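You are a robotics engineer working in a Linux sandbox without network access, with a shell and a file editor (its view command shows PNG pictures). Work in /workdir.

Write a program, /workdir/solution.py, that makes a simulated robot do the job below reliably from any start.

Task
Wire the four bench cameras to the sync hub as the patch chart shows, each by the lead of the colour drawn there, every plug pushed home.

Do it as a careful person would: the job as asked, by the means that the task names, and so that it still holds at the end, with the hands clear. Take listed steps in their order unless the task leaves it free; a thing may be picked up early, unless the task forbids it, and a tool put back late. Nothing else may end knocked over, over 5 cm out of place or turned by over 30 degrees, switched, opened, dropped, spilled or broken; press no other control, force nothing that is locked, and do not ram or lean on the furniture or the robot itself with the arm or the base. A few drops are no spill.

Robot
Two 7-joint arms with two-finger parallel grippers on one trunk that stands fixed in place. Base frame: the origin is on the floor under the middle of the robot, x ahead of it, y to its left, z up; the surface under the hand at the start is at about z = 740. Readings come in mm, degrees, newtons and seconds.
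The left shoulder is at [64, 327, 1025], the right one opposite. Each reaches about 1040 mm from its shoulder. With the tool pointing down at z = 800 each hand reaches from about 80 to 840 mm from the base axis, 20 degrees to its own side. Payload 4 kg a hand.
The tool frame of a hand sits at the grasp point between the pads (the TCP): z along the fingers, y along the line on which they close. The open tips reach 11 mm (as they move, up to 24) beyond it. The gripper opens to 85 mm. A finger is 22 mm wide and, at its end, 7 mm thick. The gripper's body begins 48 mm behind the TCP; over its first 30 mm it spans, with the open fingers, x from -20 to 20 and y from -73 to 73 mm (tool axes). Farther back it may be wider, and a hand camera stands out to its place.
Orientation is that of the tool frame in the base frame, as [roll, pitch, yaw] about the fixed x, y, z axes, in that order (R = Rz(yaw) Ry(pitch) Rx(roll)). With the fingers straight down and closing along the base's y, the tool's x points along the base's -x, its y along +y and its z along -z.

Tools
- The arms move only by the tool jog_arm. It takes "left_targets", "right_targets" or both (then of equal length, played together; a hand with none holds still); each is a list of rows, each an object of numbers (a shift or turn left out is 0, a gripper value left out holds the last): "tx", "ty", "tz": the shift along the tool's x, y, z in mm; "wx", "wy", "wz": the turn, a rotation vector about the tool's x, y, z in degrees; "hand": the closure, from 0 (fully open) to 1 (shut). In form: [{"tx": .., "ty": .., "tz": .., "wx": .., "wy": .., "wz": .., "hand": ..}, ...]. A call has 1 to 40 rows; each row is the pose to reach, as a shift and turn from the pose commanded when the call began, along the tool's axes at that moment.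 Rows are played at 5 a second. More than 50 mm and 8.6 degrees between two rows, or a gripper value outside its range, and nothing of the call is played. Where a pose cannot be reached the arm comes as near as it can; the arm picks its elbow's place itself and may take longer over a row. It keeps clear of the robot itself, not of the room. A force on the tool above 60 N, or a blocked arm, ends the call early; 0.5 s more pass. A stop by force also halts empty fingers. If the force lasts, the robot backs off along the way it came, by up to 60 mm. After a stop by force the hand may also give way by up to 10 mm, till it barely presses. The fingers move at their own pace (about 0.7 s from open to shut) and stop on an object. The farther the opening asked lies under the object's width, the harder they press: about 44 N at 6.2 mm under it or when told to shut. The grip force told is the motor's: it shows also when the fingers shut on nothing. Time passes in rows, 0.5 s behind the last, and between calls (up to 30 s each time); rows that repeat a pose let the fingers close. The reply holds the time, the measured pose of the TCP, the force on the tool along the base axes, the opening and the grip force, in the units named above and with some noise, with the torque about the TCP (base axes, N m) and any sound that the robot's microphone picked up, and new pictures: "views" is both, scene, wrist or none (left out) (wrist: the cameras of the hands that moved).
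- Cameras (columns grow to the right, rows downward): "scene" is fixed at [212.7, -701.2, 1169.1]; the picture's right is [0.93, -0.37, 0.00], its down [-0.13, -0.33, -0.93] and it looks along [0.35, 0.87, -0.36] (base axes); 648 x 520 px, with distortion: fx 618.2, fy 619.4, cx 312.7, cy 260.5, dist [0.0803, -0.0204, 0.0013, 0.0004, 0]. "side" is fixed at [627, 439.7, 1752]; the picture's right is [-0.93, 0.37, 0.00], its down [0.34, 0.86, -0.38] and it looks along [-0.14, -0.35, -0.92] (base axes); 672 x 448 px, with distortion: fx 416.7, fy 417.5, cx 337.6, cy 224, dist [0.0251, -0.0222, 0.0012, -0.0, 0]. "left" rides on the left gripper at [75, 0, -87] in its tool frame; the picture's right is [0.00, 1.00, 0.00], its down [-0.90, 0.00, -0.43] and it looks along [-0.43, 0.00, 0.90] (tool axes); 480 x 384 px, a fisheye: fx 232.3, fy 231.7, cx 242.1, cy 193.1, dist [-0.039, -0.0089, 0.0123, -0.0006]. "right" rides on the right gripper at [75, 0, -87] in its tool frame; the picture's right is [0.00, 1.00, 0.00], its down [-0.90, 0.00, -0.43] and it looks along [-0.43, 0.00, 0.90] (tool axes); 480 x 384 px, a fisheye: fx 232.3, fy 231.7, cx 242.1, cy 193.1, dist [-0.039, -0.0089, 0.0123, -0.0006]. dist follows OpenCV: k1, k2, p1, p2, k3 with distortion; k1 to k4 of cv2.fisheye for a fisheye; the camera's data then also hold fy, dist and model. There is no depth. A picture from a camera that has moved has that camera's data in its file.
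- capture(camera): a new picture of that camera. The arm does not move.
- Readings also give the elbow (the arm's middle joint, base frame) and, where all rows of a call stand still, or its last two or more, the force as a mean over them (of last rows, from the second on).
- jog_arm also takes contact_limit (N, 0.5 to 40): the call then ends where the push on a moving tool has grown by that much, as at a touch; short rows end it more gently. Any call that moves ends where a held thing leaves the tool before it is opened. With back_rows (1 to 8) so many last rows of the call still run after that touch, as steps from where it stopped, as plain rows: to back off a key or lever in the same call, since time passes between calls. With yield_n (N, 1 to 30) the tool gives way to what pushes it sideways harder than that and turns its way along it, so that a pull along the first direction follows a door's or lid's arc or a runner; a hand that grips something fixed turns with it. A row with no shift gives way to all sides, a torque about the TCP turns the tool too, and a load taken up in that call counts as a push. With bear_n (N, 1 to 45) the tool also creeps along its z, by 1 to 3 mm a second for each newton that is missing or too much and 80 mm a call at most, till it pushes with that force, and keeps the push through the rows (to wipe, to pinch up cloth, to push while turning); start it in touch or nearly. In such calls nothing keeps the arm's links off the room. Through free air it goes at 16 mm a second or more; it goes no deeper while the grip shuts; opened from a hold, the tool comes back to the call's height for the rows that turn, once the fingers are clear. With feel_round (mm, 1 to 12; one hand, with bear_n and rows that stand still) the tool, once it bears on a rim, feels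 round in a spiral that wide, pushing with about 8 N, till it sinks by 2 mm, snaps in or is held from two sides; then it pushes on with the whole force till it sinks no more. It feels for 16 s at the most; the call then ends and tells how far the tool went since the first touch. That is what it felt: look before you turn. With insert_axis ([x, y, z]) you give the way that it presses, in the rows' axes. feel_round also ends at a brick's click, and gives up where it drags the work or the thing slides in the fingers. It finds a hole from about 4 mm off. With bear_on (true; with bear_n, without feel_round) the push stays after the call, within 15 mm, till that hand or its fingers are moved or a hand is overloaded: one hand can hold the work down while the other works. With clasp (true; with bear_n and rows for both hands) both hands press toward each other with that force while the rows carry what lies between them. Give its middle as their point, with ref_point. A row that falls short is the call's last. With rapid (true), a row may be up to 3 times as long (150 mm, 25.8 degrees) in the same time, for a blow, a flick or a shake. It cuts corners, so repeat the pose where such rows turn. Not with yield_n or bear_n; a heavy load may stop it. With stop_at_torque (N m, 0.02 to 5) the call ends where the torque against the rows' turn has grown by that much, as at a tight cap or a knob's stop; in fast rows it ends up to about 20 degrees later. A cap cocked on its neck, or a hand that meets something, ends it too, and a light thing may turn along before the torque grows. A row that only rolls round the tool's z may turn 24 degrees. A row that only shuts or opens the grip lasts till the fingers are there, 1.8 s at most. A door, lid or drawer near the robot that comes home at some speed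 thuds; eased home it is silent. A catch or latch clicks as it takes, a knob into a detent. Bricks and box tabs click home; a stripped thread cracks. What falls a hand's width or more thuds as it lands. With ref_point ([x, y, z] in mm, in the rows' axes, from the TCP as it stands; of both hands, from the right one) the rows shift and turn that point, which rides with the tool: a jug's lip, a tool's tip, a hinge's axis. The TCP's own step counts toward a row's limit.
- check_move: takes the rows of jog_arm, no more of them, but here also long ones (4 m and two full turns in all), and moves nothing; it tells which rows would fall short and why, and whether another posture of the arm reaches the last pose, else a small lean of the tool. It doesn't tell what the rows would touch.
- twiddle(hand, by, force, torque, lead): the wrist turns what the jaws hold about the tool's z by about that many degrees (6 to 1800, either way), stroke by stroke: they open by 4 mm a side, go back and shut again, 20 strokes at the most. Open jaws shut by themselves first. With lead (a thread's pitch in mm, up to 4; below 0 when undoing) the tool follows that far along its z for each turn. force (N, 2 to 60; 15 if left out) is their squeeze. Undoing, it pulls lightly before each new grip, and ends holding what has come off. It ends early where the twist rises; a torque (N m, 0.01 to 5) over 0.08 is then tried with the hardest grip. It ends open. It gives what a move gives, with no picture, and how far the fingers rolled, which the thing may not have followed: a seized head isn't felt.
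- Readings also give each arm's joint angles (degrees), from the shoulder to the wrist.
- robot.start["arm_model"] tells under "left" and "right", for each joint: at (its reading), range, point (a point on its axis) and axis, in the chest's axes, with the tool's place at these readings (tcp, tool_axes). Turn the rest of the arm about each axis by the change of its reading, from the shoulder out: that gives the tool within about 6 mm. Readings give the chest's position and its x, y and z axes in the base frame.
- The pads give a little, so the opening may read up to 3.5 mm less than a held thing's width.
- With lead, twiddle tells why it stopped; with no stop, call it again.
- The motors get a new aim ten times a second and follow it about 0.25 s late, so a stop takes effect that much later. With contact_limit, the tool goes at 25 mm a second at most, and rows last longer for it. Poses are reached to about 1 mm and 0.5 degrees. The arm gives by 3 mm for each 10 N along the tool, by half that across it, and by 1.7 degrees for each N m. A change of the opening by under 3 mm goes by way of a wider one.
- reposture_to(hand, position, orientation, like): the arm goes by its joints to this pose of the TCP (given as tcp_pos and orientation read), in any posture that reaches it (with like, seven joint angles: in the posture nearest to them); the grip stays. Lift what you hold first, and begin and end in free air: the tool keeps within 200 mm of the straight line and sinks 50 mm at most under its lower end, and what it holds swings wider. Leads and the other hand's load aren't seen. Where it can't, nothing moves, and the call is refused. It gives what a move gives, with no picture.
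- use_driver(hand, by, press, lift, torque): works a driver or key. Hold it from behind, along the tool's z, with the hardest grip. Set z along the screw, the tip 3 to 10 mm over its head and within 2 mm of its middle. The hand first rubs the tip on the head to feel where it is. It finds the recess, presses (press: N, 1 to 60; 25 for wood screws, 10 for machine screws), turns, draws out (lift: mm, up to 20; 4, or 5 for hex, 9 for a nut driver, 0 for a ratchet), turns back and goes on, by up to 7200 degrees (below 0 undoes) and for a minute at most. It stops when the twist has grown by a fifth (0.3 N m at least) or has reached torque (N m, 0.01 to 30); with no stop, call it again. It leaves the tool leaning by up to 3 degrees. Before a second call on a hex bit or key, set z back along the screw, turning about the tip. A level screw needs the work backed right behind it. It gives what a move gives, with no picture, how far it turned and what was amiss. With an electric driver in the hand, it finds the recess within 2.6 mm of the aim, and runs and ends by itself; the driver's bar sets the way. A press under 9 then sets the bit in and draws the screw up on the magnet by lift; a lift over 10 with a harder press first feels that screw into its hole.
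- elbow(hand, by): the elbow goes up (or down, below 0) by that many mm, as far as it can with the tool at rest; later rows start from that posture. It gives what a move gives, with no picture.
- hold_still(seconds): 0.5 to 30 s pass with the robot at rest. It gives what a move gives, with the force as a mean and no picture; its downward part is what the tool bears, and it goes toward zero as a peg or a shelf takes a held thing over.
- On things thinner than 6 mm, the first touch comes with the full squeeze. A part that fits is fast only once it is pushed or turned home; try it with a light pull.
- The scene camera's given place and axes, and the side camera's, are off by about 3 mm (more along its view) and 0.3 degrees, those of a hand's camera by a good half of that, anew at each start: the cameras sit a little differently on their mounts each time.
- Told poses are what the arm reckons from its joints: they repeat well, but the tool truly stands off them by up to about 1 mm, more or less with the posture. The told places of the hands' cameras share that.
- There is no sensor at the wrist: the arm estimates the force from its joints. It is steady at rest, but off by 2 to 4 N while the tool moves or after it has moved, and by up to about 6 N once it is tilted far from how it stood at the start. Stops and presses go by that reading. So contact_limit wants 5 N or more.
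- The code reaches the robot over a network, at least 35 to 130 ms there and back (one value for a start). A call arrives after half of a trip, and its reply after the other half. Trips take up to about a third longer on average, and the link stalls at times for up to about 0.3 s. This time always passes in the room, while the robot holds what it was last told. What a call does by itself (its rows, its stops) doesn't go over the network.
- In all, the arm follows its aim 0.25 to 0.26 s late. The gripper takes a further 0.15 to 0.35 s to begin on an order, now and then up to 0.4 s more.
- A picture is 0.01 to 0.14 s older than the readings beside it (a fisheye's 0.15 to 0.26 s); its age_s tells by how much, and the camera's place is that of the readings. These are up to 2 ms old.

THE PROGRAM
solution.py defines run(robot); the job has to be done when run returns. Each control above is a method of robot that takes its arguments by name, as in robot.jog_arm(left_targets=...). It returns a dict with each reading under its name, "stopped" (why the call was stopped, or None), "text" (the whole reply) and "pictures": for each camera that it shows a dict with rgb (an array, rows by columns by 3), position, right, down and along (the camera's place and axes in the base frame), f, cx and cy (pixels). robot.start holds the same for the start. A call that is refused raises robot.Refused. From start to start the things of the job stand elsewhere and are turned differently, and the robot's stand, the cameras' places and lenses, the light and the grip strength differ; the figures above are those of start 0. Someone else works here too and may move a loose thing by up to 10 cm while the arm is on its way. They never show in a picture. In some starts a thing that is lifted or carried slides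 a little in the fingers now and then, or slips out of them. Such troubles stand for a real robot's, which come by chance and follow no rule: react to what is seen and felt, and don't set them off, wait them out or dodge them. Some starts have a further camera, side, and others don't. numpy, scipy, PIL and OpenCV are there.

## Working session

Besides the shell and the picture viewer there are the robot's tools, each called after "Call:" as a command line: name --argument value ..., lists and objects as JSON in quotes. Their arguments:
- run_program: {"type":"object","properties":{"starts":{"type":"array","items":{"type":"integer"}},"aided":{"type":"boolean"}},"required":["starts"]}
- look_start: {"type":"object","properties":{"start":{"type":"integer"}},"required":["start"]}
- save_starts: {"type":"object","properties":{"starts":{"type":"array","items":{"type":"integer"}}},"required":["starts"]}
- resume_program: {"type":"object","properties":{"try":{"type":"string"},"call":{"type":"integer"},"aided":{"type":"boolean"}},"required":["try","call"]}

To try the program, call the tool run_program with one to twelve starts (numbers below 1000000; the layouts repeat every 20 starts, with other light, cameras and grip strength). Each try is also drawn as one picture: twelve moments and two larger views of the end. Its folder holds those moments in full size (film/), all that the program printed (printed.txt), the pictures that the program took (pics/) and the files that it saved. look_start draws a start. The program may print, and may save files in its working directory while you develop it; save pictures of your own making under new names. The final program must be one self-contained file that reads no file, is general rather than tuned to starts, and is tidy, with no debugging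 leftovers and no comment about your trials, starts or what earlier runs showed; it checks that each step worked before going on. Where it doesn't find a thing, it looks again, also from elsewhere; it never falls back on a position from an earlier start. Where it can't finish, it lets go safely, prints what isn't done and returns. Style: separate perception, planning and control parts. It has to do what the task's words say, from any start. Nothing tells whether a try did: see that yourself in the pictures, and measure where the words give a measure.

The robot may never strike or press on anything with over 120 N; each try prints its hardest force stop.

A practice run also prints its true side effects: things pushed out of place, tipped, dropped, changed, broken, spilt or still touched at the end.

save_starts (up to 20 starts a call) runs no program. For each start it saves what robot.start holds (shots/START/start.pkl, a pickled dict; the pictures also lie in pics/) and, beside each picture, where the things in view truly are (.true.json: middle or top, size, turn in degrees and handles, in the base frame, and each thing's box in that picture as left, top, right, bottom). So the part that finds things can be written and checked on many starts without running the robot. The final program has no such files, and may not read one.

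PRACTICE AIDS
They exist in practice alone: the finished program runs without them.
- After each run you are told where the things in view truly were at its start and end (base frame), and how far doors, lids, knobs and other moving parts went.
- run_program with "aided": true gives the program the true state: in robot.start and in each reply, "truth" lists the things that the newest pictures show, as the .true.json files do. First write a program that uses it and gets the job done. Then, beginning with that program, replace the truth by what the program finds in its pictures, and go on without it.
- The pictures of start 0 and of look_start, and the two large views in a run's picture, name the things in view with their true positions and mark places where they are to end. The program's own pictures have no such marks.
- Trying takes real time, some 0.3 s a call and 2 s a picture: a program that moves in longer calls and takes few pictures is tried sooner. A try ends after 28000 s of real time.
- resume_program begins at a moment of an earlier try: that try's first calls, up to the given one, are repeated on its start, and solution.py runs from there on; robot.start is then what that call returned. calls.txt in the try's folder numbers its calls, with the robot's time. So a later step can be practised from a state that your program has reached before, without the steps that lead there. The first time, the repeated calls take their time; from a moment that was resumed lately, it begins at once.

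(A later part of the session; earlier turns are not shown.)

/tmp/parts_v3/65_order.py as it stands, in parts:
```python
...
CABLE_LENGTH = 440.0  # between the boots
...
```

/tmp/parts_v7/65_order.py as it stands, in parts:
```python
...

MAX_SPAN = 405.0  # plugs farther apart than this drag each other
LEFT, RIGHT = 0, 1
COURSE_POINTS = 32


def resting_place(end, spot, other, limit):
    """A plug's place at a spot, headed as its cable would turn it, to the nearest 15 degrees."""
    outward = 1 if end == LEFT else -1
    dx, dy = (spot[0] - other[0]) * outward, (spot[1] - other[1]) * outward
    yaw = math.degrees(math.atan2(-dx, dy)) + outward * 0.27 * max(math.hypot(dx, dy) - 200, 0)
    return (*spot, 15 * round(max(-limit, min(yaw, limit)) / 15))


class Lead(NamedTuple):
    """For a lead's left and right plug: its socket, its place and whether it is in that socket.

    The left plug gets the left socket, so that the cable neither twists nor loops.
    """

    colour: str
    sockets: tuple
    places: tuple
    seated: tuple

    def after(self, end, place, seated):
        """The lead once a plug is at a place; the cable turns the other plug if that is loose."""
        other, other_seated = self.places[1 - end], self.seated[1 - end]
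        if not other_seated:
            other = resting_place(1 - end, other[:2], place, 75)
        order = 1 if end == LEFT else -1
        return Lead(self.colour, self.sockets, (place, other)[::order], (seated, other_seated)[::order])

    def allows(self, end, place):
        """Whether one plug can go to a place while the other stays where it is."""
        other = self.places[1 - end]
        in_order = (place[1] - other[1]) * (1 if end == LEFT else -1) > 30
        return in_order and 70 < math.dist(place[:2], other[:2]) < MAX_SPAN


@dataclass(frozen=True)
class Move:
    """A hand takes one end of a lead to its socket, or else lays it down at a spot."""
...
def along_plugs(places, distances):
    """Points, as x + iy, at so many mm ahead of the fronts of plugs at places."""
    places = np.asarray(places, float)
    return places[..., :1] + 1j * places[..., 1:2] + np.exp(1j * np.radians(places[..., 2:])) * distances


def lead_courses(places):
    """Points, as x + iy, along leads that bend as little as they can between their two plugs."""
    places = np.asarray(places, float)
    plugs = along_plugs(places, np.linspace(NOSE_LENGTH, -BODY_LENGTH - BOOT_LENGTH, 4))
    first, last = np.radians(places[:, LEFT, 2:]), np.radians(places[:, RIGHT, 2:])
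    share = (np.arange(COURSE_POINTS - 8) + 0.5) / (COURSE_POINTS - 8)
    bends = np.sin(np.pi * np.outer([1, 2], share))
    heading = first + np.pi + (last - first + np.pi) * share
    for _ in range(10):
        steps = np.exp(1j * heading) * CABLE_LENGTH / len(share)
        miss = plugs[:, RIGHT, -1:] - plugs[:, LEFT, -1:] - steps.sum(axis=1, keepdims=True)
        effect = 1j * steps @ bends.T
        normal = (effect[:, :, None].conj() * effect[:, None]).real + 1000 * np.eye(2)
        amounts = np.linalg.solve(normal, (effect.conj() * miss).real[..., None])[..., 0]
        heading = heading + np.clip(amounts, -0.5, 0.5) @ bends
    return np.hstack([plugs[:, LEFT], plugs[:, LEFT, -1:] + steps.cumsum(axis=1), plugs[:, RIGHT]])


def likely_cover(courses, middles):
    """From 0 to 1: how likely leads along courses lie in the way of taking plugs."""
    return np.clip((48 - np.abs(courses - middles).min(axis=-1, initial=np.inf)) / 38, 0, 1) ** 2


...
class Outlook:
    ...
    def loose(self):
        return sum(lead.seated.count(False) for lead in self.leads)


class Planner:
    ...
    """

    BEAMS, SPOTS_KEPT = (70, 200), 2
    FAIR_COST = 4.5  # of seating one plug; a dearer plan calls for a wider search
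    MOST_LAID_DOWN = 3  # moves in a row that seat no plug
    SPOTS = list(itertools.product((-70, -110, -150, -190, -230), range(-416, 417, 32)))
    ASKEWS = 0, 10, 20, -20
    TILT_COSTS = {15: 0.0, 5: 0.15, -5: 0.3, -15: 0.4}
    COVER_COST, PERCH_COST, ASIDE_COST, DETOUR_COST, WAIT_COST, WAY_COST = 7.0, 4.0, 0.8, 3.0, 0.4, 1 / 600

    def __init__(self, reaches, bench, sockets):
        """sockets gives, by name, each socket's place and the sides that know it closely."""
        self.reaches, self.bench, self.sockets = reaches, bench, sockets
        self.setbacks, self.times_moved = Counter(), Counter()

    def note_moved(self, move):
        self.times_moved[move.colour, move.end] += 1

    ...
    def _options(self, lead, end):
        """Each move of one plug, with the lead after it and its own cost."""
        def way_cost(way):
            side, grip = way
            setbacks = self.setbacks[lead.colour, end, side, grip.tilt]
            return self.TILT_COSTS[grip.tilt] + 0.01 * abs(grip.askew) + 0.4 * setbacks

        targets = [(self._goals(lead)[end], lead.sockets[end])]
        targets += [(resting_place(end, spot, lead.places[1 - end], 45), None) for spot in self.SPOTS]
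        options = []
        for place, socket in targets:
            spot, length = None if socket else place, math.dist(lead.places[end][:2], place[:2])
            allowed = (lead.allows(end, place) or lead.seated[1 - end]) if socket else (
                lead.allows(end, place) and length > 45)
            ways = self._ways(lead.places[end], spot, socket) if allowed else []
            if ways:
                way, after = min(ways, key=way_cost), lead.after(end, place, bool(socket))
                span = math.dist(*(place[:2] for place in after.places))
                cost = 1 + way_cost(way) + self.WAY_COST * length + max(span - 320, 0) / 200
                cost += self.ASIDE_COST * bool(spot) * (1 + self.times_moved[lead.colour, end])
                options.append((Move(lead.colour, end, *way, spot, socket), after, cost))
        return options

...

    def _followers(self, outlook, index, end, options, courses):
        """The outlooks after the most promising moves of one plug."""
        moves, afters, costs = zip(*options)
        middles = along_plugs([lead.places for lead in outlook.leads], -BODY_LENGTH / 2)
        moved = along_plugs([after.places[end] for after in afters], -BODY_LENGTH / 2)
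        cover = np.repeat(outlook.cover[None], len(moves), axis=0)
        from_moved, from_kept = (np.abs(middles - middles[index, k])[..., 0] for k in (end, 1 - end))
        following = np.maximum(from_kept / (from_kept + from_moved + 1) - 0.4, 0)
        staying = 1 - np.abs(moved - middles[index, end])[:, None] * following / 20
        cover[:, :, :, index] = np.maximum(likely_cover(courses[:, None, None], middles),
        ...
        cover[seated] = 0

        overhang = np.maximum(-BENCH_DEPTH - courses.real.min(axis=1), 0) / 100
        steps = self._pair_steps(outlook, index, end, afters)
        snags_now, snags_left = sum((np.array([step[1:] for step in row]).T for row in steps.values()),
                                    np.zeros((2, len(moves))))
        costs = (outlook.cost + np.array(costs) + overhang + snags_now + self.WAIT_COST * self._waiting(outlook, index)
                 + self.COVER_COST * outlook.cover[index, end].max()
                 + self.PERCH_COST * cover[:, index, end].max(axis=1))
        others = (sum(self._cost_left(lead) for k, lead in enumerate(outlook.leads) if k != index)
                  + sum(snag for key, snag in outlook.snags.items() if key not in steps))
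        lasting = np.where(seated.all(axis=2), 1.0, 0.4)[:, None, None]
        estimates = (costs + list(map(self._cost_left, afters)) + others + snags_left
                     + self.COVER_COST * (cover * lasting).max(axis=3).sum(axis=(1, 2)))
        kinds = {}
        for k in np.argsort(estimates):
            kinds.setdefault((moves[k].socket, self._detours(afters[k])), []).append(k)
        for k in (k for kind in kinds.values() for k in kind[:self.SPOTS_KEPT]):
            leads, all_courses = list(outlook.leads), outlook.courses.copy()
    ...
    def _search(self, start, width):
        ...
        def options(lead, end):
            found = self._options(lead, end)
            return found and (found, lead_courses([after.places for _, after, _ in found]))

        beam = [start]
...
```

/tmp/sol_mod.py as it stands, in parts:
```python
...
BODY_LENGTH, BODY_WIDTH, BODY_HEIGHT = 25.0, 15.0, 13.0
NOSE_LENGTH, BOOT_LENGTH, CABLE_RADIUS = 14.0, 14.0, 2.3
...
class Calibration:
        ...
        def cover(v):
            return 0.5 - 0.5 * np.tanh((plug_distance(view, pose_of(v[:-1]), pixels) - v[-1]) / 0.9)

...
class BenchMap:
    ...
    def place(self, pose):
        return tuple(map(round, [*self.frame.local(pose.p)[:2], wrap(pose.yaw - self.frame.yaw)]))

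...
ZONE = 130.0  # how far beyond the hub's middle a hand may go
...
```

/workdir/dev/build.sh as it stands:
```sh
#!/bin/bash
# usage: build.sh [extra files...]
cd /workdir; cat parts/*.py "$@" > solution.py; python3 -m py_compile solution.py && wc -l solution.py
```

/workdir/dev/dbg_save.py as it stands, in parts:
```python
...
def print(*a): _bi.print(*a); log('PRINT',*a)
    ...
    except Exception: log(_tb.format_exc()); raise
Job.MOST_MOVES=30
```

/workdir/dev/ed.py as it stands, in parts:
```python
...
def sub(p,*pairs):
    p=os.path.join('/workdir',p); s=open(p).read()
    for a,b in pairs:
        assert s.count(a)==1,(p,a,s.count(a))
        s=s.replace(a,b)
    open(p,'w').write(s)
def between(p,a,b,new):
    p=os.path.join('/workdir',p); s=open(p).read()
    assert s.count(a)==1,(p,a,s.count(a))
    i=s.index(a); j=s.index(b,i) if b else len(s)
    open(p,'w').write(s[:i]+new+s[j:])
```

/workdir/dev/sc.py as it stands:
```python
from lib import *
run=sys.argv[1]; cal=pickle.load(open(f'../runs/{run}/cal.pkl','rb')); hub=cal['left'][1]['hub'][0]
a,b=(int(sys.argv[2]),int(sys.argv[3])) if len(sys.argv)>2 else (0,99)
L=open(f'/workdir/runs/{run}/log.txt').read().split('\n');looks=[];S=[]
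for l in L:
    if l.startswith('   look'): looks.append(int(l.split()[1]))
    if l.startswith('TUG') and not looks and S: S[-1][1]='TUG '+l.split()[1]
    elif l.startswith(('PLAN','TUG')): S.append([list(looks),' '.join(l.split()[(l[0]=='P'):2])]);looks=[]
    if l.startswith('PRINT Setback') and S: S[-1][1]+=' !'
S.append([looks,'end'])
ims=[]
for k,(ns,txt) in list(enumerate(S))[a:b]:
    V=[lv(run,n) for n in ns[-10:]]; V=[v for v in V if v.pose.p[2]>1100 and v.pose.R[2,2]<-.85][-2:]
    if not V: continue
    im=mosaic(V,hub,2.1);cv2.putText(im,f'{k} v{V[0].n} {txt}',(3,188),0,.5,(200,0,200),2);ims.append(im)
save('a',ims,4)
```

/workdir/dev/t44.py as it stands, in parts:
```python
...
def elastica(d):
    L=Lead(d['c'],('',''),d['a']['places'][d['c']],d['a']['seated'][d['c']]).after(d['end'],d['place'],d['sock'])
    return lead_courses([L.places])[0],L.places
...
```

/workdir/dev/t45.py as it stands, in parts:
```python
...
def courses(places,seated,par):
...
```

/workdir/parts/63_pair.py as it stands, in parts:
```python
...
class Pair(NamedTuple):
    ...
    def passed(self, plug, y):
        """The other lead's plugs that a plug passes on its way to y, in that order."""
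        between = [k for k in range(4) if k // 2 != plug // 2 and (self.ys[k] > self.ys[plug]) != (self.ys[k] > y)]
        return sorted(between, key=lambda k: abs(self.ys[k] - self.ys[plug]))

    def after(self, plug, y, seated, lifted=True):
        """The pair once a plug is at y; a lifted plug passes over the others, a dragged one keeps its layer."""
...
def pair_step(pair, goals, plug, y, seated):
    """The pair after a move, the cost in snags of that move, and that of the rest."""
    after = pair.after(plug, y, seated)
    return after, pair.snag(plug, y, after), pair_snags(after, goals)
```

```bash
cd /workdir/dev; PYTHONPATH=. python3 /tmp/e.py; sed -n '/def snag/,/return exposure/p' ../parts/63_pair.py; cat > /tmp/e.py <<'E'
from ed import *
between('parts/65_order.py','def resting_place','class Lead',
'''def resting_yaw(end, spot, other):
    """The heading that its cable gives a plug at a spot: the farther from the other plug, the more outward."""
    outward = 1 if end == LEFT else -1
    dx, dy = (spot[0] - other[0]) * outward, (spot[1] - other[1]) * outward
    return 0.5 * math.degrees(math.atan2(-dx, dy)) + outward * (0.29 * math.hypot(dx, dy) - 40)


def place_at(spot, yaw, limit):
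    """A plug's place, with its heading held within a limit and rounded to 15 degrees."""
    return round(spot[0]), round(spot[1]), 15 * round(max(-limit, min(yaw, limit)) / 15)


''')
sub('parts/65_order.py',
("""MAX_SPAN = 405.0  # plugs farther apart than this drag each other
""","""EASY_SPAN, MAX_SPAN = 355.0, 405.0  # plugs farther apart than this drag each other a little, and a lot
"""),
("""the cable turns the other plug if that is loose.""","""the cable turns and draws the other plug if that is loose."""),
("""            other = resting_place(1 - end, other[:2], place, 75)
""","""            share = max(1 - EASY_SPAN / math.dist(place[:2], other[:2]), 0)
            spot = [stays + share * (goes - stays) for stays, goes in zip(other[:2], place)]
            other = place_at(spot, 0.78 * resting_yaw(1 - end, other, place) + 0.22 * other[2], 75)
"""),
("""        targets += [(resting_place(end, spot, lead.places[1 - end], 45), None) for spot in self.SPOTS]
""","""        targets += [(place_at(spot, resting_yaw(end, spot, lead.places[1 - end]), 45), None) for spot in self.SPOTS]
"""))
between('parts/65_order.py','def lead_courses','def likely_cover',
'''def lead_courses(places):
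    """Points, as x + iy, along leads that bend from their own bulb shape as little as their plugs allow."""
    places = np.asarray(places, float)
    plugs = along_plugs(places, np.linspace(NOSE_LENGTH, -BODY_LENGTH - BOOT_LENGTH, 4))
    first, last = np.radians(places[:, LEFT, 2:]), np.radians(places[:, RIGHT, 2:])
    share, orders = (np.arange(COURSE_POINTS - 8) + 0.5) / (COURSE_POINTS - 8), np.arange(1, 7)
    waves = np.sin(np.pi * np.outer(orders, share))
    unstrained = first + np.pi + (last - first + np.pi) * share + BULB @ waves
    bends, amounts = waves / np.sqrt(orders)[:, None], np.zeros((len(places), len(orders)))
    for _ in range(10):
        steps = np.exp(1j * (unstrained + amounts @ bends)) * CABLE_LENGTH / len(share)
        effect = 1j * steps @ bends.T
        needed = (plugs[:, RIGHT, -1] - plugs[:, LEFT, -1] - steps.sum(axis=1) + (effect * amounts).sum(axis=1))
        effect, needed = (np.stack([z.real, z.imag], axis=1) for z in (effect, needed[:, None]))
        pull = np.linalg.solve(effect @ effect.swapaxes(1, 2) + 100 * np.eye(2), needed)
        amounts += np.clip((effect * pull).sum(axis=1) - amounts, -0.5, 0.5)
    return np.hstack([plugs[:, LEFT], plugs[:, LEFT, -1:] + steps.cumsum(axis=1), plugs[:, RIGHT]])


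''')
sub('parts/65_order.py',("COURSE_POINTS = 32\n","COURSE_POINTS = 32\nBULB = np.array([0, -0.24, 0, -0.25, 0, 0.12])  # the waves, in radians, in the heading of a cable at ease\n"))
E
PYTHONPATH=. python3 /tmp/e.py; python3 t44.py
```

```text
    def snag(self, plug, y, after):
        """The cost of the loose plugs that carrying a plug to y may drag, and the seated ones it may pull out."""
        lead, passed, mate_loose = plug // 2, self.passed(plug, y), not self.seated[plug ^ 1]
        exposure, laid_down = 0.2 + 2.0 * mate_loose, not after.seated[plug]
        if laid_down or (passed and mate_loose) or not all(self.seated[k] for k in range(4) if k // 2 != lead):
            exposure += 4.5
        elif passed:
            exposure += 0.8
        pull = 1 if passed else min(max((abs(y - self.ys[plug]) - 30) / 120, 0.15), 1)
        caught = after.crossings if after.crossings > 1 else self.upper in (1 - lead, self.BOTH) and self.crossings < 2
        return exposure * pull * caught + 0.2 * sum(not self.seated[k] for k in passed)
lay/mateloose 173 mean [ 8.02 19.3  12.53  5.42] p90 [17.69 36.44 28.71  9.49]
seat/mateloose 185 mean [ 6.94 17.8  11.78  0.  ] p90 [14.66 33.57 35.06  0.  ]
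seat/mateseated 162 mean [3.72 9.71 0.   0.  ] p90 [ 5.12 16.77  0.    0.  ]
lay/mateseated 12 mean [17.07 37.34  0.   16.89] p90 [41.56 90.52  0.   38.35]
```

View /workdir/view/a.png

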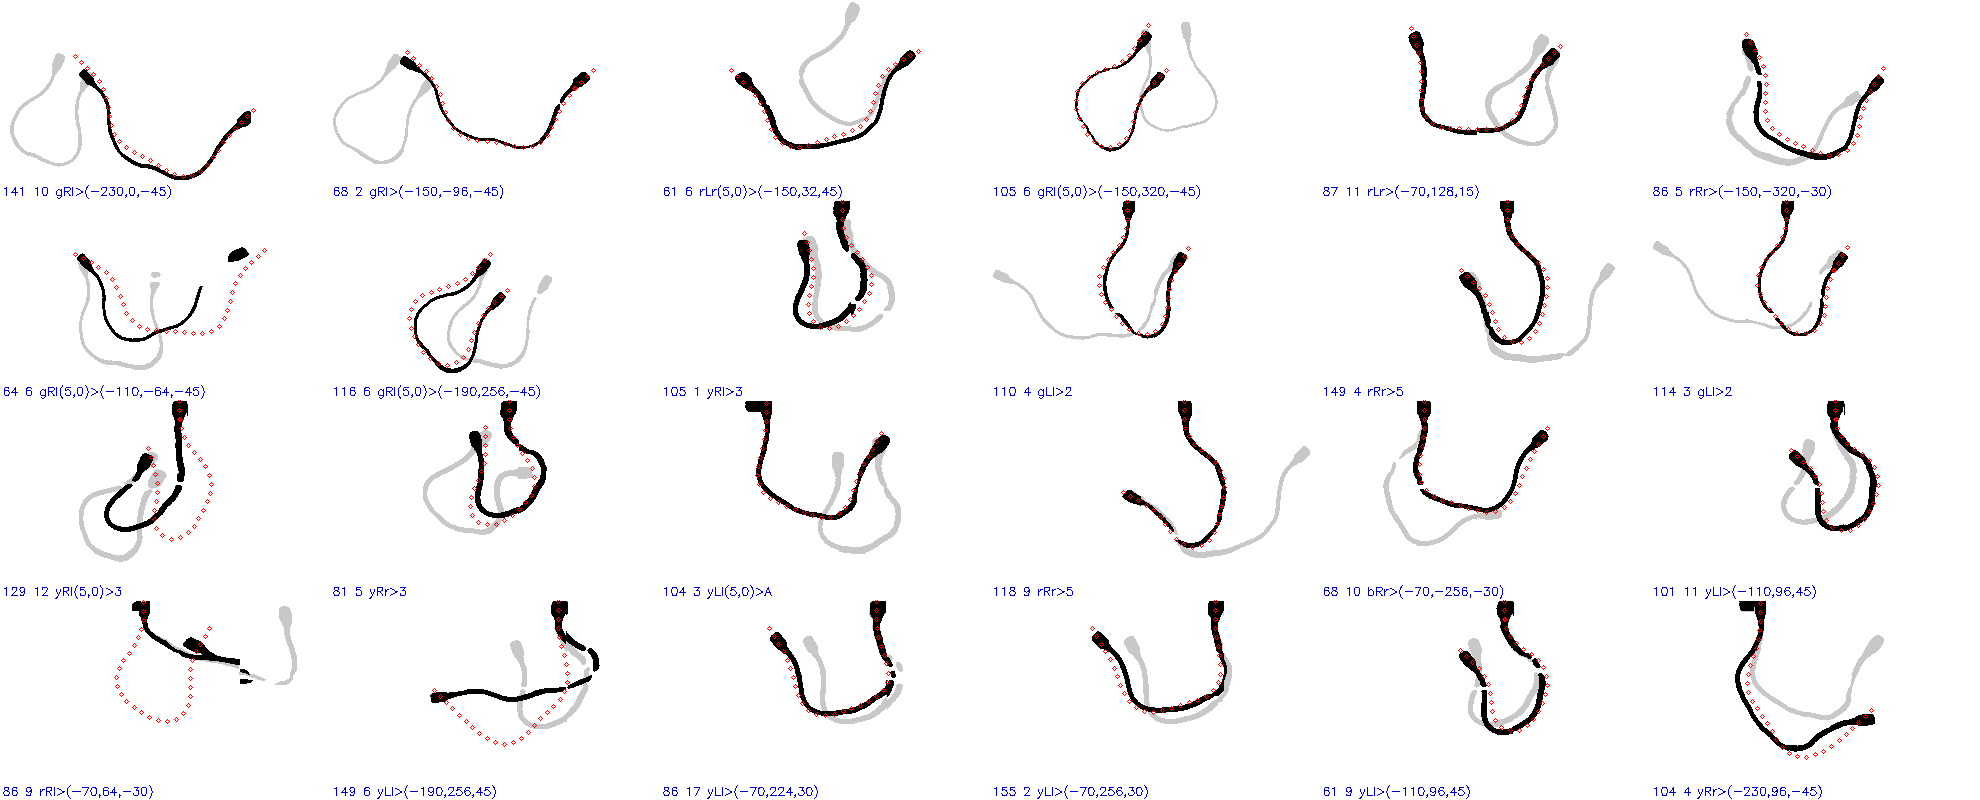

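```bash
cd /workdir/dev; cat > t46.py <<'E'
from t44 import *
def winding(course,p):
    z=course-p; return np.angle(z[1:]/z[:-1]).sum()
rows=[]
for d in D:
    a,b,c=d['a'],d['b'],d['c']; co,pl=elastica(d); old=lead_courses([a['places'][c]])[0]
    for o in a['places']:
        if o==c or o not in b['places']: continue
        for e in (0,1):
            if a['seated'][o][e] or b['seated'][o][e]: continue
            m=along_plugs(a['places'][o][e],-BODY_LENGTH/2)[0]; m2=along_plugs(b['places'][o][e],-BODY_LENGTH/2)[0]
            pd=np.abs(co-m).min(); od=np.abs(b['cells'][c]-m2).min(); was=np.abs(a['cells'][c]-m).min()
            # which points of the cable pass over the plug
            z=np.r_[old,co[::-1],old[0]]; w=round(winding(z,m)/2/np.pi)
            seg=co-old; t=np.clip(((m-old)*seg.conj()).real/(np.abs(seg)**2+1e-9),0,1); dd=np.abs(old+t*seg-m); k=dd.argmin(); k=k if d['end']==0 else 31-k
            rows.append((pd,od,abs(m2-m),was,w,k,dd.min(),np.abs(seg).max(),d['run'][9:],d['k'],a['plan'],o+'LR'[e]))
A=np.array([r[:8] for r in rows],float)
for lo,hi in zip((0,10,15,20,25,30,35,40,50,60,80),(10,15,20,25,30,35,40,50,60,80,999)):
    s=(A[:,0]>=lo)&(A[:,0]<hi); print(lo,s.sum(),'covered<16',(A[s,1]<16).sum(),'<22',(A[s,1]<22).sum(),'moved>25',(A[s,2]>25).sum())
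print('swept')
sw=(A[:,4]!=0)|(A[:,6]<10)
print('not',(~sw).sum(),(A[~sw,2]>25).sum(),(A[~sw,2]>50).sum())
for lo in range(0,32,3):
    s=sw&(A[:,5]>=lo)&(A[:,5]<lo+3); print(lo,s.sum(),(A[s,2]>25).sum(),(A[s,2]>50).sum(),'cov',(A[s,1]<16).sum())
for r,s in zip(rows,sw):
    if r[2]>45: print('S' if s else '-',*[round(x) for x in r[:8]],*r[8:])
E
python3 t46.py
```

```text
0 7 covered<16 7 <22 7 moved>25 0
10 10 covered<16 5 <22 8 moved>25 0
15 12 covered<16 5 <22 12 moved>25 0
20 15 covered<16 5 <22 9 moved>25 0
25 15 covered<16 2 <22 5 moved>25 2
30 20 covered<16 3 <22 5 moved>25 3
35 34 covered<16 3 <22 4 moved>25 2
40 74 covered<16 3 <22 4 moved>25 2
50 90 covered<16 6 <22 6 moved>25 5
60 188 covered<16 5 <22 5 moved>25 6
80 1180 covered<16 0 <22 2 moved>25 14
swept
not 1456 19 7
0 48 0 0 cov 0
3 47 1 1 cov 3
6 50 0 0 cov 13
9 2 1 1 cov 1
12 2 0 0 cov 0
15 4 4 4 cov 1
18 12 3 2 cov 1
21 19 4 1 cov 4
24 5 2 0 cov 3
27 0 0 0 cov 0
30 0 0 0 cov 0
S 32 171 185 36 1 15 4 189 64 4 yLl>A gR
S 46 20 102 26 1 20 5 290 72 4 yLl>A rL
- 109 77 50 105 0 3 108 153 78 0 yRl>(-190,-32,-15) bR
S 69 27 91 46 1 17 3 233 78 2 bRr>D yR
- 107 89 45 84 0 0 25 240 81 8 rLl>B yL
S 35 1 61 33 1 15 0 191 84 3 yLl>A gR
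- 87 64 45 105 0 3 86 145 98 0 yRl>(-190,-64,-15) bR
S 51 27 56 30 1 16 3 230 98 4 bRr>D yR
- 28 53 64 37 0 17 28 90 99 6 yLl>A gR
- 131 84 63 48 0 3 45 145 101 1 bRr>(-190,-224,-45) rL
- 108 53 54 117 0 3 90 145 101 1 bRr>(-190,-224,-45) rR
S 37 10 69 11 -1 9 3 183 106 2 bLl>4 rL
- 88 16 75 10 0 20 14 231 106 3 bRr>D rL
- 157 19 128 50 0 18 57 253 118 10 rLl>B bR
- 107 43 68 119 0 3 87 161 121 1 bRr>(-190,-224,-45) rR
- 127 93 48 38 0 3 34 171 124 1 gRl(-5,0)>(-230,128,-30) yL
- 139 152 47 143 0 28 135 111 124 4 gLl(5,0)>(-70,352,-15) yR
S 37 1 83 22 1 5 3 175 124 8 gLl>2 yR
S 63 7 53 5 0 22 5 210 126 8 yLl>A rL
S 52 11 139 38 1 20 1 211 146 7 yLl>A rL
- 79 0 78 72 0 25 75 232 149 12 gRr>C yL
```

```bash
cd /workdir/dev; cat > /tmp/e.py <<'E'
from ed import *
sub('parts/63_pair.py',(" * caught + 0.2 * sum(not self.seated[k] for k in passed)"," * caught"))
sub('parts/65_order.py',
('''@dataclass
class Outlook''','''def likely_swept(before, courses, middles):
    """From 0 to 1: how likely a cable pushes plugs along as its points slide from before to those of courses."""
    ways = courses - before
    shares = np.clip(((middles - before) * ways.conj()).real / (np.abs(ways) ** 2 + 1), 0.2, 0.8)
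    near = np.clip((20 - np.abs(before + shares * ways - middles)) / 10, 0, 1)
    return (near * np.minimum(np.abs(ways) / 60, 1)).max(axis=-1)


@dataclass
class Outlook'''),
("""    COVER_COST, PERCH_COST, ASIDE_COST, DETOUR_COST, WAIT_COST, WAY_COST = 7.0, 4.0, 0.8, 3.0, 0.4, 1 / 600
""","""    COVER_COST, PERCH_COST, SWEEP_COST = 7.0, 4.0, 2.0
    ASIDE_COST, DETOUR_COST, WAIT_COST, WAY_COST = 0.8, 3.0, 0.4, 1 / 600
    LIFTED_POINTS = 9  # of a lead's course, next to the plug that is carried
"""),
("""    def _followers(self, outlook, index, end, options, courses):
""","""    def _swept(self, outlook, index, end, before, courses):
        \"\"\"How many loose plugs of other leads each move of one plug is likely to push along.\"\"\"
        places = [place for k, lead in enumerate(outlook.leads) if k != index
                  for place, seated in zip(lead.places, lead.seated) if not seated]
        low = slice(self.LIFTED_POINTS, None) if end == LEFT else slice(-self.LIFTED_POINTS)
        middles = along_plugs(np.reshape(places, (-1, 3)), -BODY_LENGTH / 2)
        return likely_swept(before[low], courses[:, None, low], middles).sum(axis=1)

    def _followers(self, outlook, index, end, options, before, courses):
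"""),
("""                 + self.PERCH_COST * cover[:, index, end].max(axis=1))
""","""                 + self.PERCH_COST * cover[:, index, end].max(axis=1)
                 + self.SWEEP_COST * self._swept(outlook, index, end, before, courses))
"""),
("""            return found and (found, lead_courses([after.places for _, after, _ in found]))
""","""            courses = lead_courses([lead.places] + [after.places for _, after, _ in found])
            return found and (found, courses[0], courses[1:])
"""))
E
PYTHONPATH=. python3 /tmp/e.py; export OMP_NUM_THREADS=1;  V=1 python3 t36.py; P_BEAMS='(500,)' P_SPOTS_KEPT=3 P_MOST_LAID_DOWN=4 V=1 python3 t36.py 1 6 9 18
```

```text
0 21.4 yR>3 bL>4 yL>(-70,192) gR>(-70,-64) gL>2 gR>C yL>A rL>(-190,64) rR>5 rL>B bR>D
1 41.8 yR>3 bR>(-190,-224) bL>4 rL>(-70,-96) rR>(-110,-160) rL>B rR>5 bR>D gR>(-110,320) yL>A gR>(-110,0) gL>2 gR>C
2 19.2 bL>4 yR>3 gR>(-70,-64) gL>2 gR>C yL>A rL>(-70,96) rR>(-70,-64) rL>B rR>5 bR>D
3 22.7 yR>3 bL>4 yL>(-70,224) gR>(-230,0) gL>2 gR>C yL>A rL>(-190,64) rR>5 rL>B bR>D
4 24.3 bL>4 gR>(-70,-64) gL>(-150,-32) yL>A yR>3 gL>2 gR>(-70,-224) rL>(-150,0) rR>5 rL>B gR>C bR>D
5 27.1 yR>3 gR>(-70,128) gL>(-110,192) gR>C gL>2 yL>A bL>4 rL>(-230,32) rR>5 rL>B bR>D
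6 78.3 bL>4 yR>3 gR>(-150,0) gL>2 gR>C rR>(-230,-288) bR>D yL>A rL>(-190,96) rR>5 rL>B
7 24.9 yR>3 gR>(-150,0) gL>2 bR>(-110,-256) gR>C yL>A rL>(-110,0) rR>5 rL>B bR>D bL>4
8 21.0 yR>3 bL>4 gR>(-70,-64) gL>2 gR>C yL>A rR>(-110,-352) rL>(-230,32) rR>5 rL>B bR>D
9 31.6 bR>(-190,-192) yR>3 bL>4 rL>(-70,-96) rR>(-150,-128) rL>B rR>5 gR>(-70,128) gL>(-190,160) bR>D gR>C gL>2 yL>A
10 26.6 bL>4 yR>3 yL>(-110,160) bR>(-70,-224) gR>(-70,-64) gL>2 gR>C yL>A rL>(-230,0) rR>5 rL>B bR>D
11 16.9 yR>3 bL>4 gR>(-150,-96) gL>2 gR>C yL>A rL>(-190,64) rR>5 rL>B bR>D
12 31.0 bR>(-150,-224) yR>3 yL>(-70,192) bL>4 gR>(-110,-96) gL>2 gR>C yL>A rL>(-230,32) rR>5 rL>B bR>D
13 21.1 yR>3 bL>4 rL>(-70,64) rR>5 rL>B bR>D gR>(-70,-128) gL>(-110,32) gR>C gL>2 yL>A
14 22.2 gR>(-150,288) bL>4 yR>3 gR>(-110,-64) gL>2 gR>C yL>A rL>(-190,64) rR>5 rL>B bR>D
15 20.5 bL>4 yR>3 gR>(-70,64) gL>(-150,96) gR>C gL>2 yL>A rL>(-70,96) rR>5 rL>B bR>D
16 31.9 bL>(-150,-32) bL>4 bR>(-70,-160) rL>(-230,32) rR>5 rL>B bR>D gR>(-190,-64) yR>3 gL>2 gR>C yL>A
17 26.3 bR>(-70,-256) bL>4 yR>3 rL>(-110,64) rR>5 rL>B bR>D gL>(-110,352) gR>(-230,-32) gL>2 gR>C yL>A
18 33.8 bL>(-190,32) yR>3 bL>4 rR>(-70,-384) rL>(-110,-320) bR>D gR>(-150,0) gL>2 gR>C yL>A rL>(-110,0) rR>5 rL>B
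19 21.8 bL>4 rL>(-70,64) rR>5 yL>(-70,256) rL>B bR>D gR>(-110,0) gL>2 gR>C yL>A yR>3
0:21.4 1:41.8 2:19.2 3:22.7 4:24.3 5:27.1 6:78.3 7:24.9 8:21.0 9:31.6 10:26.6 11:16.9 12:31.0 13:21.1 14:22.2 15:20.5 16:31.9 17:26.3 18:33.8 19:21.8 | mean 28.22 time 13.2
1 41.1 yR>3 bL>4 bR>(-190,-224) rL>(-70,-96) rR>(-110,-160) rL>B rR>5 bR>D gR>(-110,320) yL>A gR>(-110,0) gL>2 gR>C
6 42.2 bL>(-190,32) rL>(-190,0) bL>4 bR>D rR>5 rL>B yR>3 gR>(-110,32) gL>(-70,256) gR>(-70,-128) gL>2 gR>C yL>A
9 31.0 yR>3 bR>(-190,-192) bL>4 rL>(-70,-96) rR>(-150,-128) rL>B rR>5 gR>(-70,128) gL>(-190,160) bR>D gR>C gL>2 yL>A
18 31.6 bL>(-190,32) yR>3 bL>4 rR>(-70,-352) rL>(-150,-320) bR>D gR>(-150,0) gL>2 gR>C yL>A rL>(-230,0) rR>5 rL>B
1:41.1 6:42.2 9:31.0 18:31.6 | mean 36.46 time 77.6
```

```bash
cd /workdir/dev; cat > /tmp/e.py <<'E'
from ed import *
between('parts/63_pair.py','@lru_cache(maxsize=40000)\ndef pair_snags','@lru_cache(maxsize=40000)\ndef pair_step',
'''@lru_cache(maxsize=40000)
def pair_snags(pair, goals):
    """The least cost in snags of taking a pair's loose plugs to their goals by the shortest ways."""
    costs = []
    for plug, (y, goal) in enumerate(zip(pair.ys, goals)):
        overtakes_mate = (goal < pair.ys[plug ^ 1]) != bool(plug % 2)
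        changes_hands = min(y, goal) < -ZONE and max(y, goal) > ZONE
        if not pair.seated[plug] and (pair.seated[plug ^ 1] or not overtakes_mate):
            costs.append(sum(pair_step(pair, goals, plug, 0 if changes_hands else goal, not changes_hands)[1:]))
    return min(costs, default=0.0)


''')
E
PYTHONPATH=. python3 /tmp/e.py; export OMP_NUM_THREADS=1;  V=1 python3 t36.py; P_BEAMS='(500,)' P_SPOTS_KEPT=3 P_MOST_LAID_DOWN=4 V=1 python3 t36.py 1 6 9 18
```

```text
0 21.4 yR>3 bL>4 yL>(-70,192) gR>(-70,-64) gL>2 gR>C yL>A rL>(-190,64) rR>5 rL>B bR>D
1 42.2 bR>(-190,-224) yR>3 bL>4 rL>(-70,-96) rR>(-110,-160) rL>B rR>5 bR>D gR>(-110,320) yL>A gR>(-110,0) gL>2 gR>C
2 19.2 bL>4 yR>3 gR>(-70,-64) gL>2 gR>C yL>A rL>(-70,96) rR>(-70,-64) rL>B rR>5 bR>D
3 22.7 yR>3 bL>4 yL>(-70,224) gR>(-230,0) gL>2 gR>C yL>A rL>(-190,64) rR>5 rL>B bR>D
4 24.3 bL>4 gR>(-70,-64) gL>(-150,-32) yL>A yR>3 gL>2 gR>(-70,-224) rL>(-150,0) rR>5 rL>B gR>C bR>D
5 27.1 yR>3 gR>(-70,128) gL>(-110,192) gR>C gL>2 yL>A bL>4 rL>(-230,32) rR>5 rL>B bR>D
6 38.6 rL>(-230,-64) bL>(-190,320) bR>(-70,224) yR>3 rR>(-70,-128) rL>B bR>(-70,-64) bL>4 bR>D gR>(-150,0) gL>2 gR>C rR>5 yL>A
7 24.9 yR>3 gR>(-150,0) gL>2 bR>(-110,-256) gR>C yL>A rL>(-110,0) rR>5 rL>B bR>D bL>4
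8 21.0 yR>3 bL>4 gR>(-70,-64) gL>2 gR>C yL>A rR>(-110,-352) rL>(-230,32) rR>5 rL>B bR>D
9 31.6 bR>(-190,-192) yR>3 bL>4 rL>(-70,-96) rR>(-150,-128) rL>B rR>5 gR>(-70,128) gL>(-190,160) bR>D gR>C gL>2 yL>A
10 26.6 bL>4 yR>3 yL>(-110,160) bR>(-70,-224) gR>(-70,-64) gL>2 gR>C yL>A rL>(-230,0) rR>5 rL>B bR>D
11 16.9 yR>3 bL>4 gR>(-150,-96) gL>2 gR>C yL>A rL>(-190,64) rR>5 rL>B bR>D
12 31.0 bR>(-150,-224) yR>3 yL>(-70,192) bL>4 gR>(-110,-96) gL>2 gR>C yL>A rL>(-230,32) rR>5 rL>B bR>D
13 21.1 yR>3 bL>4 rL>(-70,64) rR>5 rL>B bR>D gR>(-70,-128) gL>(-110,32) gR>C gL>2 yL>A
14 22.2 gR>(-150,288) bL>4 yR>3 gR>(-110,-64) gL>2 gR>C yL>A rL>(-190,64) rR>5 rL>B bR>D
15 20.5 bL>4 yR>3 gR>(-70,64) gL>(-150,96) gR>C gL>2 yL>A rL>(-70,96) rR>5 rL>B bR>D
16 31.9 bL>(-150,-32) bL>4 bR>(-70,-160) rL>(-230,32) rR>5 rL>B bR>D gR>(-190,-64) yR>3 gL>2 gR>C yL>A
17 26.3 bR>(-70,-256) bL>4 yR>3 rL>(-110,64) rR>5 rL>B bR>D gL>(-110,352) gR>(-230,-32) gL>2 gR>C yL>A
18 33.8 bL>(-190,32) yR>3 bL>4 rR>(-70,-384) rL>(-110,-320) bR>D gR>(-150,0) gL>2 gR>C yL>A rL>(-110,0) rR>5 rL>B
19 21.8 bL>4 rL>(-70,64) rR>5 yL>(-70,256) rL>B bR>D gR>(-110,0) gL>2 gR>C yL>A yR>3
0:21.4 1:42.2 2:19.2 3:22.7 4:24.3 5:27.1 6:38.6 7:24.9 8:21.0 9:31.6 10:26.6 11:16.9 12:31.0 13:21.1 14:22.2 15:20.5 16:31.9 17:26.3 18:33.8 19:21.8 | mean 26.26 time 16.7
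1 41.8 yR>3 bR>(-190,-224) bL>4 rL>(-70,-96) rR>(-110,-160) rL>B rR>5 bR>D gR>(-110,320) yL>A gR>(-110,0) gL>2 gR>C
6 38.6 rL>(-230,-64) bL>(-190,320) bR>(-70,224) yR>3 rR>(-70,-128) rL>B bR>(-70,-64) bL>4 bR>D gR>(-150,0) gL>2 gR>C rR>5 yL>A
9 31.0 yR>3 bR>(-190,-192) bL>4 rL>(-70,-96) rR>(-150,-128) rL>B rR>5 gR>(-70,128) gL>(-190,160) bR>D gR>C gL>2 yL>A
18 31.6 bL>(-190,32) yR>3 bL>4 rR>(-70,-352) rL>(-150,-320) bR>D gR>(-150,0) gL>2 gR>C yL>A rL>(-230,0) rR>5 rL>B
1:41.8 6:38.6 9:31.0 18:31.6 | mean 35.75 time 81.7
```

```bash
cd /workdir/dev; cat > /tmp/e.py <<'E'
from ed import *
between('parts/63_pair.py','        lead, passed, mate_loose =','\n\n@lru_cache(maxsize=40000)\ndef pair_snags',
"""        lead, passed, mate_loose = plug // 2, self.passed(plug, y), not self.seated[plug ^ 1]
        hooked, beneath = after.crossings > 1, self.upper in (1 - lead, self.BOTH) and self.crossings < 2
        other_loose = not all(self.seated[k] for k in range(4) if k // 2 != lead)
        rough = hooked or other_loose or not after.seated[plug] or (passed and mate_loose)
        exposure = 0.2 + 2.0 * mate_loose + (4.5 if rough else 0.8 * bool(passed))
        pull = 1 if passed else min(max((abs(y - self.ys[plug]) - 30) / 120, 0.15), 1)
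        return exposure * pull * (after.crossings if hooked else beneath)
""")
E
PYTHONPATH=. python3 /tmp/e.py; export OMP_NUM_THREADS=1;  V=1 python3 t36.py 1 4 6 9 12 17 18; cd ..; dev/sum.sh 026_start146;  dev/sum.sh 026_start141
```

```text
1 39.2 yR>(-110,-96) bR>(-110,-224) bL>(-190,-192) yR>3 rL>(-70,-96) rR>(-150,-128) rL>B rR>5 bL>4 bR>D gR>(-110,320) yL>A gR>(-110,0) gL>2 gR>C
4 24.3 bL>4 gR>(-70,-64) gL>(-150,-32) yL>A yR>3 gL>2 gR>(-70,-224) rL>(-150,0) rR>5 rL>B gR>C bR>D
6 38.6 rL>(-230,-64) bL>(-190,320) bR>(-70,224) yR>3 rR>(-70,-128) rL>B bR>(-70,-64) bL>4 bR>D gR>(-150,0) gL>2 gR>C rR>5 yL>A
9 31.6 bR>(-190,-192) yR>3 bL>4 rL>(-70,-96) rR>(-150,-128) rL>B rR>5 gR>(-70,128) gL>(-190,160) bR>D gR>C gL>2 yL>A
12 31.0 bR>(-150,-224) yR>3 yL>(-70,192) bL>4 gR>(-110,-96) gL>2 gR>C yL>A rL>(-230,32) rR>5 rL>B bR>D
17 26.3 bR>(-70,-256) bL>4 yR>3 rL>(-110,64) rR>5 rL>B bR>D gL>(-110,352) gR>(-230,-32) gL>2 gR>C yL>A
18 33.8 bL>(-190,32) yR>3 bL>4 rR>(-70,-384) rL>(-110,-320) bR>D gR>(-150,0) gL>2 gR>C yL>A rL>(-110,0) rR>5 rL>B
1:39.2 4:24.3 6:38.6 9:31.6 12:31.0 17:26.3 18:33.8 | mean 32.12 time 15.8
0 y:-68,127,23|-33,54,21 r:-121,-229,-22|-142,-325,-28 g:-117,361,8|-108,281,6 b:-146,-1,28|-121,-75,28 [] yb0b rb2r => yRl>3
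1 y:-68,127,23|* r:-121,-229,-22|-142,-325,-28 g:-118,361,8|-108,281,6 b:-156,7,32|-121,-75,28 [] yb0b rb2r => bLl>(-70,64,-15)
2 y:-68,127,23|* r:-127,-201,-35|-144,-326,-41 g:-118,361,8|-108,281,5 b:-72,70,22|-82,-102,-4 [] yb1b rb2r => rLr>(-150,0,30)
3 y:-68,127,22|* r:-152,-2,38|-144,-326,-44 g:-118,361,8|-108,281,5 b:-72,69,23|-107,-103,-13 [] yb1b rb1b => bLl>4
4 y:-68,127,23|* r:-154,1,42|-144,-326,-45 g:-118,361,7|-108,281,6 b:*|-100,-108,-13 [rL<y0.3] yb0b rb0b => bRr>D
5 y:-68,127,23|* r:-152,-3,39|-145,-326,-45 g:-118,361,8|-108,281,6 b:** [] yb0b => rRr>5
6 y:-68,127,22|* r:-143,13,35|* g:-118,361,7|-108,281,6 b:** [] yb0b rb1r => gRl(-5,0)>(-190,320,-45)
7 y:-68,127,22|* r:-144,13,35|* g:-122,355,-35|-187,320,-39 b:** [] yb0b rb1r => yLl>A
8 y:** r:-140,156,65|* g:-122,355,-35|-187,320,-39 b:** [rL<y1.0] yr1y yb0b rb1r => rLl>B
9 y:** r:** g:-122,356,-35|-187,320,-39 b:** [] yr1y yb0b rb1r => gRl(5,0)>(-230,0,-45)
10 y:** r:** g:-139,333,43|-233,3,-46 b:** [] yr1y yb0b rg1 rb1r => gLl>2
11 y:** r:** g:*|-234,-34,-75 b:** [] yr1y yg1g yb0b rg0g rb1r gb1 => gRr>C
     ! All four cameras are wired as the chart shows.
0 y:-69,69,21|-39,-5,19 r:-40,-209,-18|-71,-284,-21 g:-47,372,2|-46,292,1 b:-31,-68,-6|-58,-153,-12 [] yb2y rb2b => bRr>(-110,-224,-30)
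1 y:-69,69,21|-39,-4,20 r:-40,-209,-18|-71,-283,-21 g:-47,372,2|-46,292,0 b:-31,-68,-7|-107,-227,-33 [] yb2y rb1r => yRl>3
2 y:-69,69,17|* r:-40,-209,-18|-71,-283,-21 g:-47,372,2|-45,292,0 b:-31,-68,-7|-107,-227,-33 [] yb2y rb1r => bLl>4
3 y:-69,68,0|* r:-40,-209,-18|-71,-283,-21 g:-47,372,2|-45,292,0 b:*|-107,-228,-37 [] yb2y rb1r => rLr>(-190,64,45)
4 y:-69,68,0|* r:-189,61,56|-74,-282,-40 g:-47,372,2|-46,292,0 b:*|-107,-229,-42 [] yr1r yb2y rb0r => rRr>5
5 y:-69,68,0|* r:-188,61,56|* g:-47,372,2|-46,292,0 b:*|-106,-230,-44 [] yr1r yb2y rb1r => rLl>B
6 y:-71,68,0|* r:** g:-47,372,2|-45,292,0 b:*|-106,-230,-45 [] yr0r yb2y rb1r => bRr>D
7 y:-70,68,0|* r:** g:-47,372,2|-45,292,0 b:** [] yr0r yb2y rb1r => gLl>(-110,384,30)
8 y:-70,68,0|* r:** g:-107,382,26|-46,293,9 b:** [] yr0r yb2y rb1r => gRl>(-150,320,-30)
9 y:-70,68,0|* r:** g:-110,376,-21|-146,321,-23 b:** [] yr0r yb2y rb1r => yLl>A
10 y:** r:** g:-110,376,-21|-146,321,-23 b:** [] yr1y yb2y rb1r => gRl>(-230,0,-45)
11 y:** r:** g:-144,335,44|-229,1,-47 b:** [] yr1y yb2y rg1 rb1r => gLl>2
12 y:** r:** g:*|-231,-35,-76 b:** [] yr1y yg1g yb2y rg0g rb1r gb1 => gRr>C
     ! All four cameras are wired as the chart shows.
```

```bash
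cd /workdir/dev; python3 sc.py 026_start141 0 14; ./build.sh dev/dbg_save.py; sed -i 's/^Job.MOST_MOVES=30/Job.MOST_MOVES=45/' dbg_save.py;  ./build.sh dev/dbg_save.py
```

```text
2203 solution.py
2203 solution.py
```

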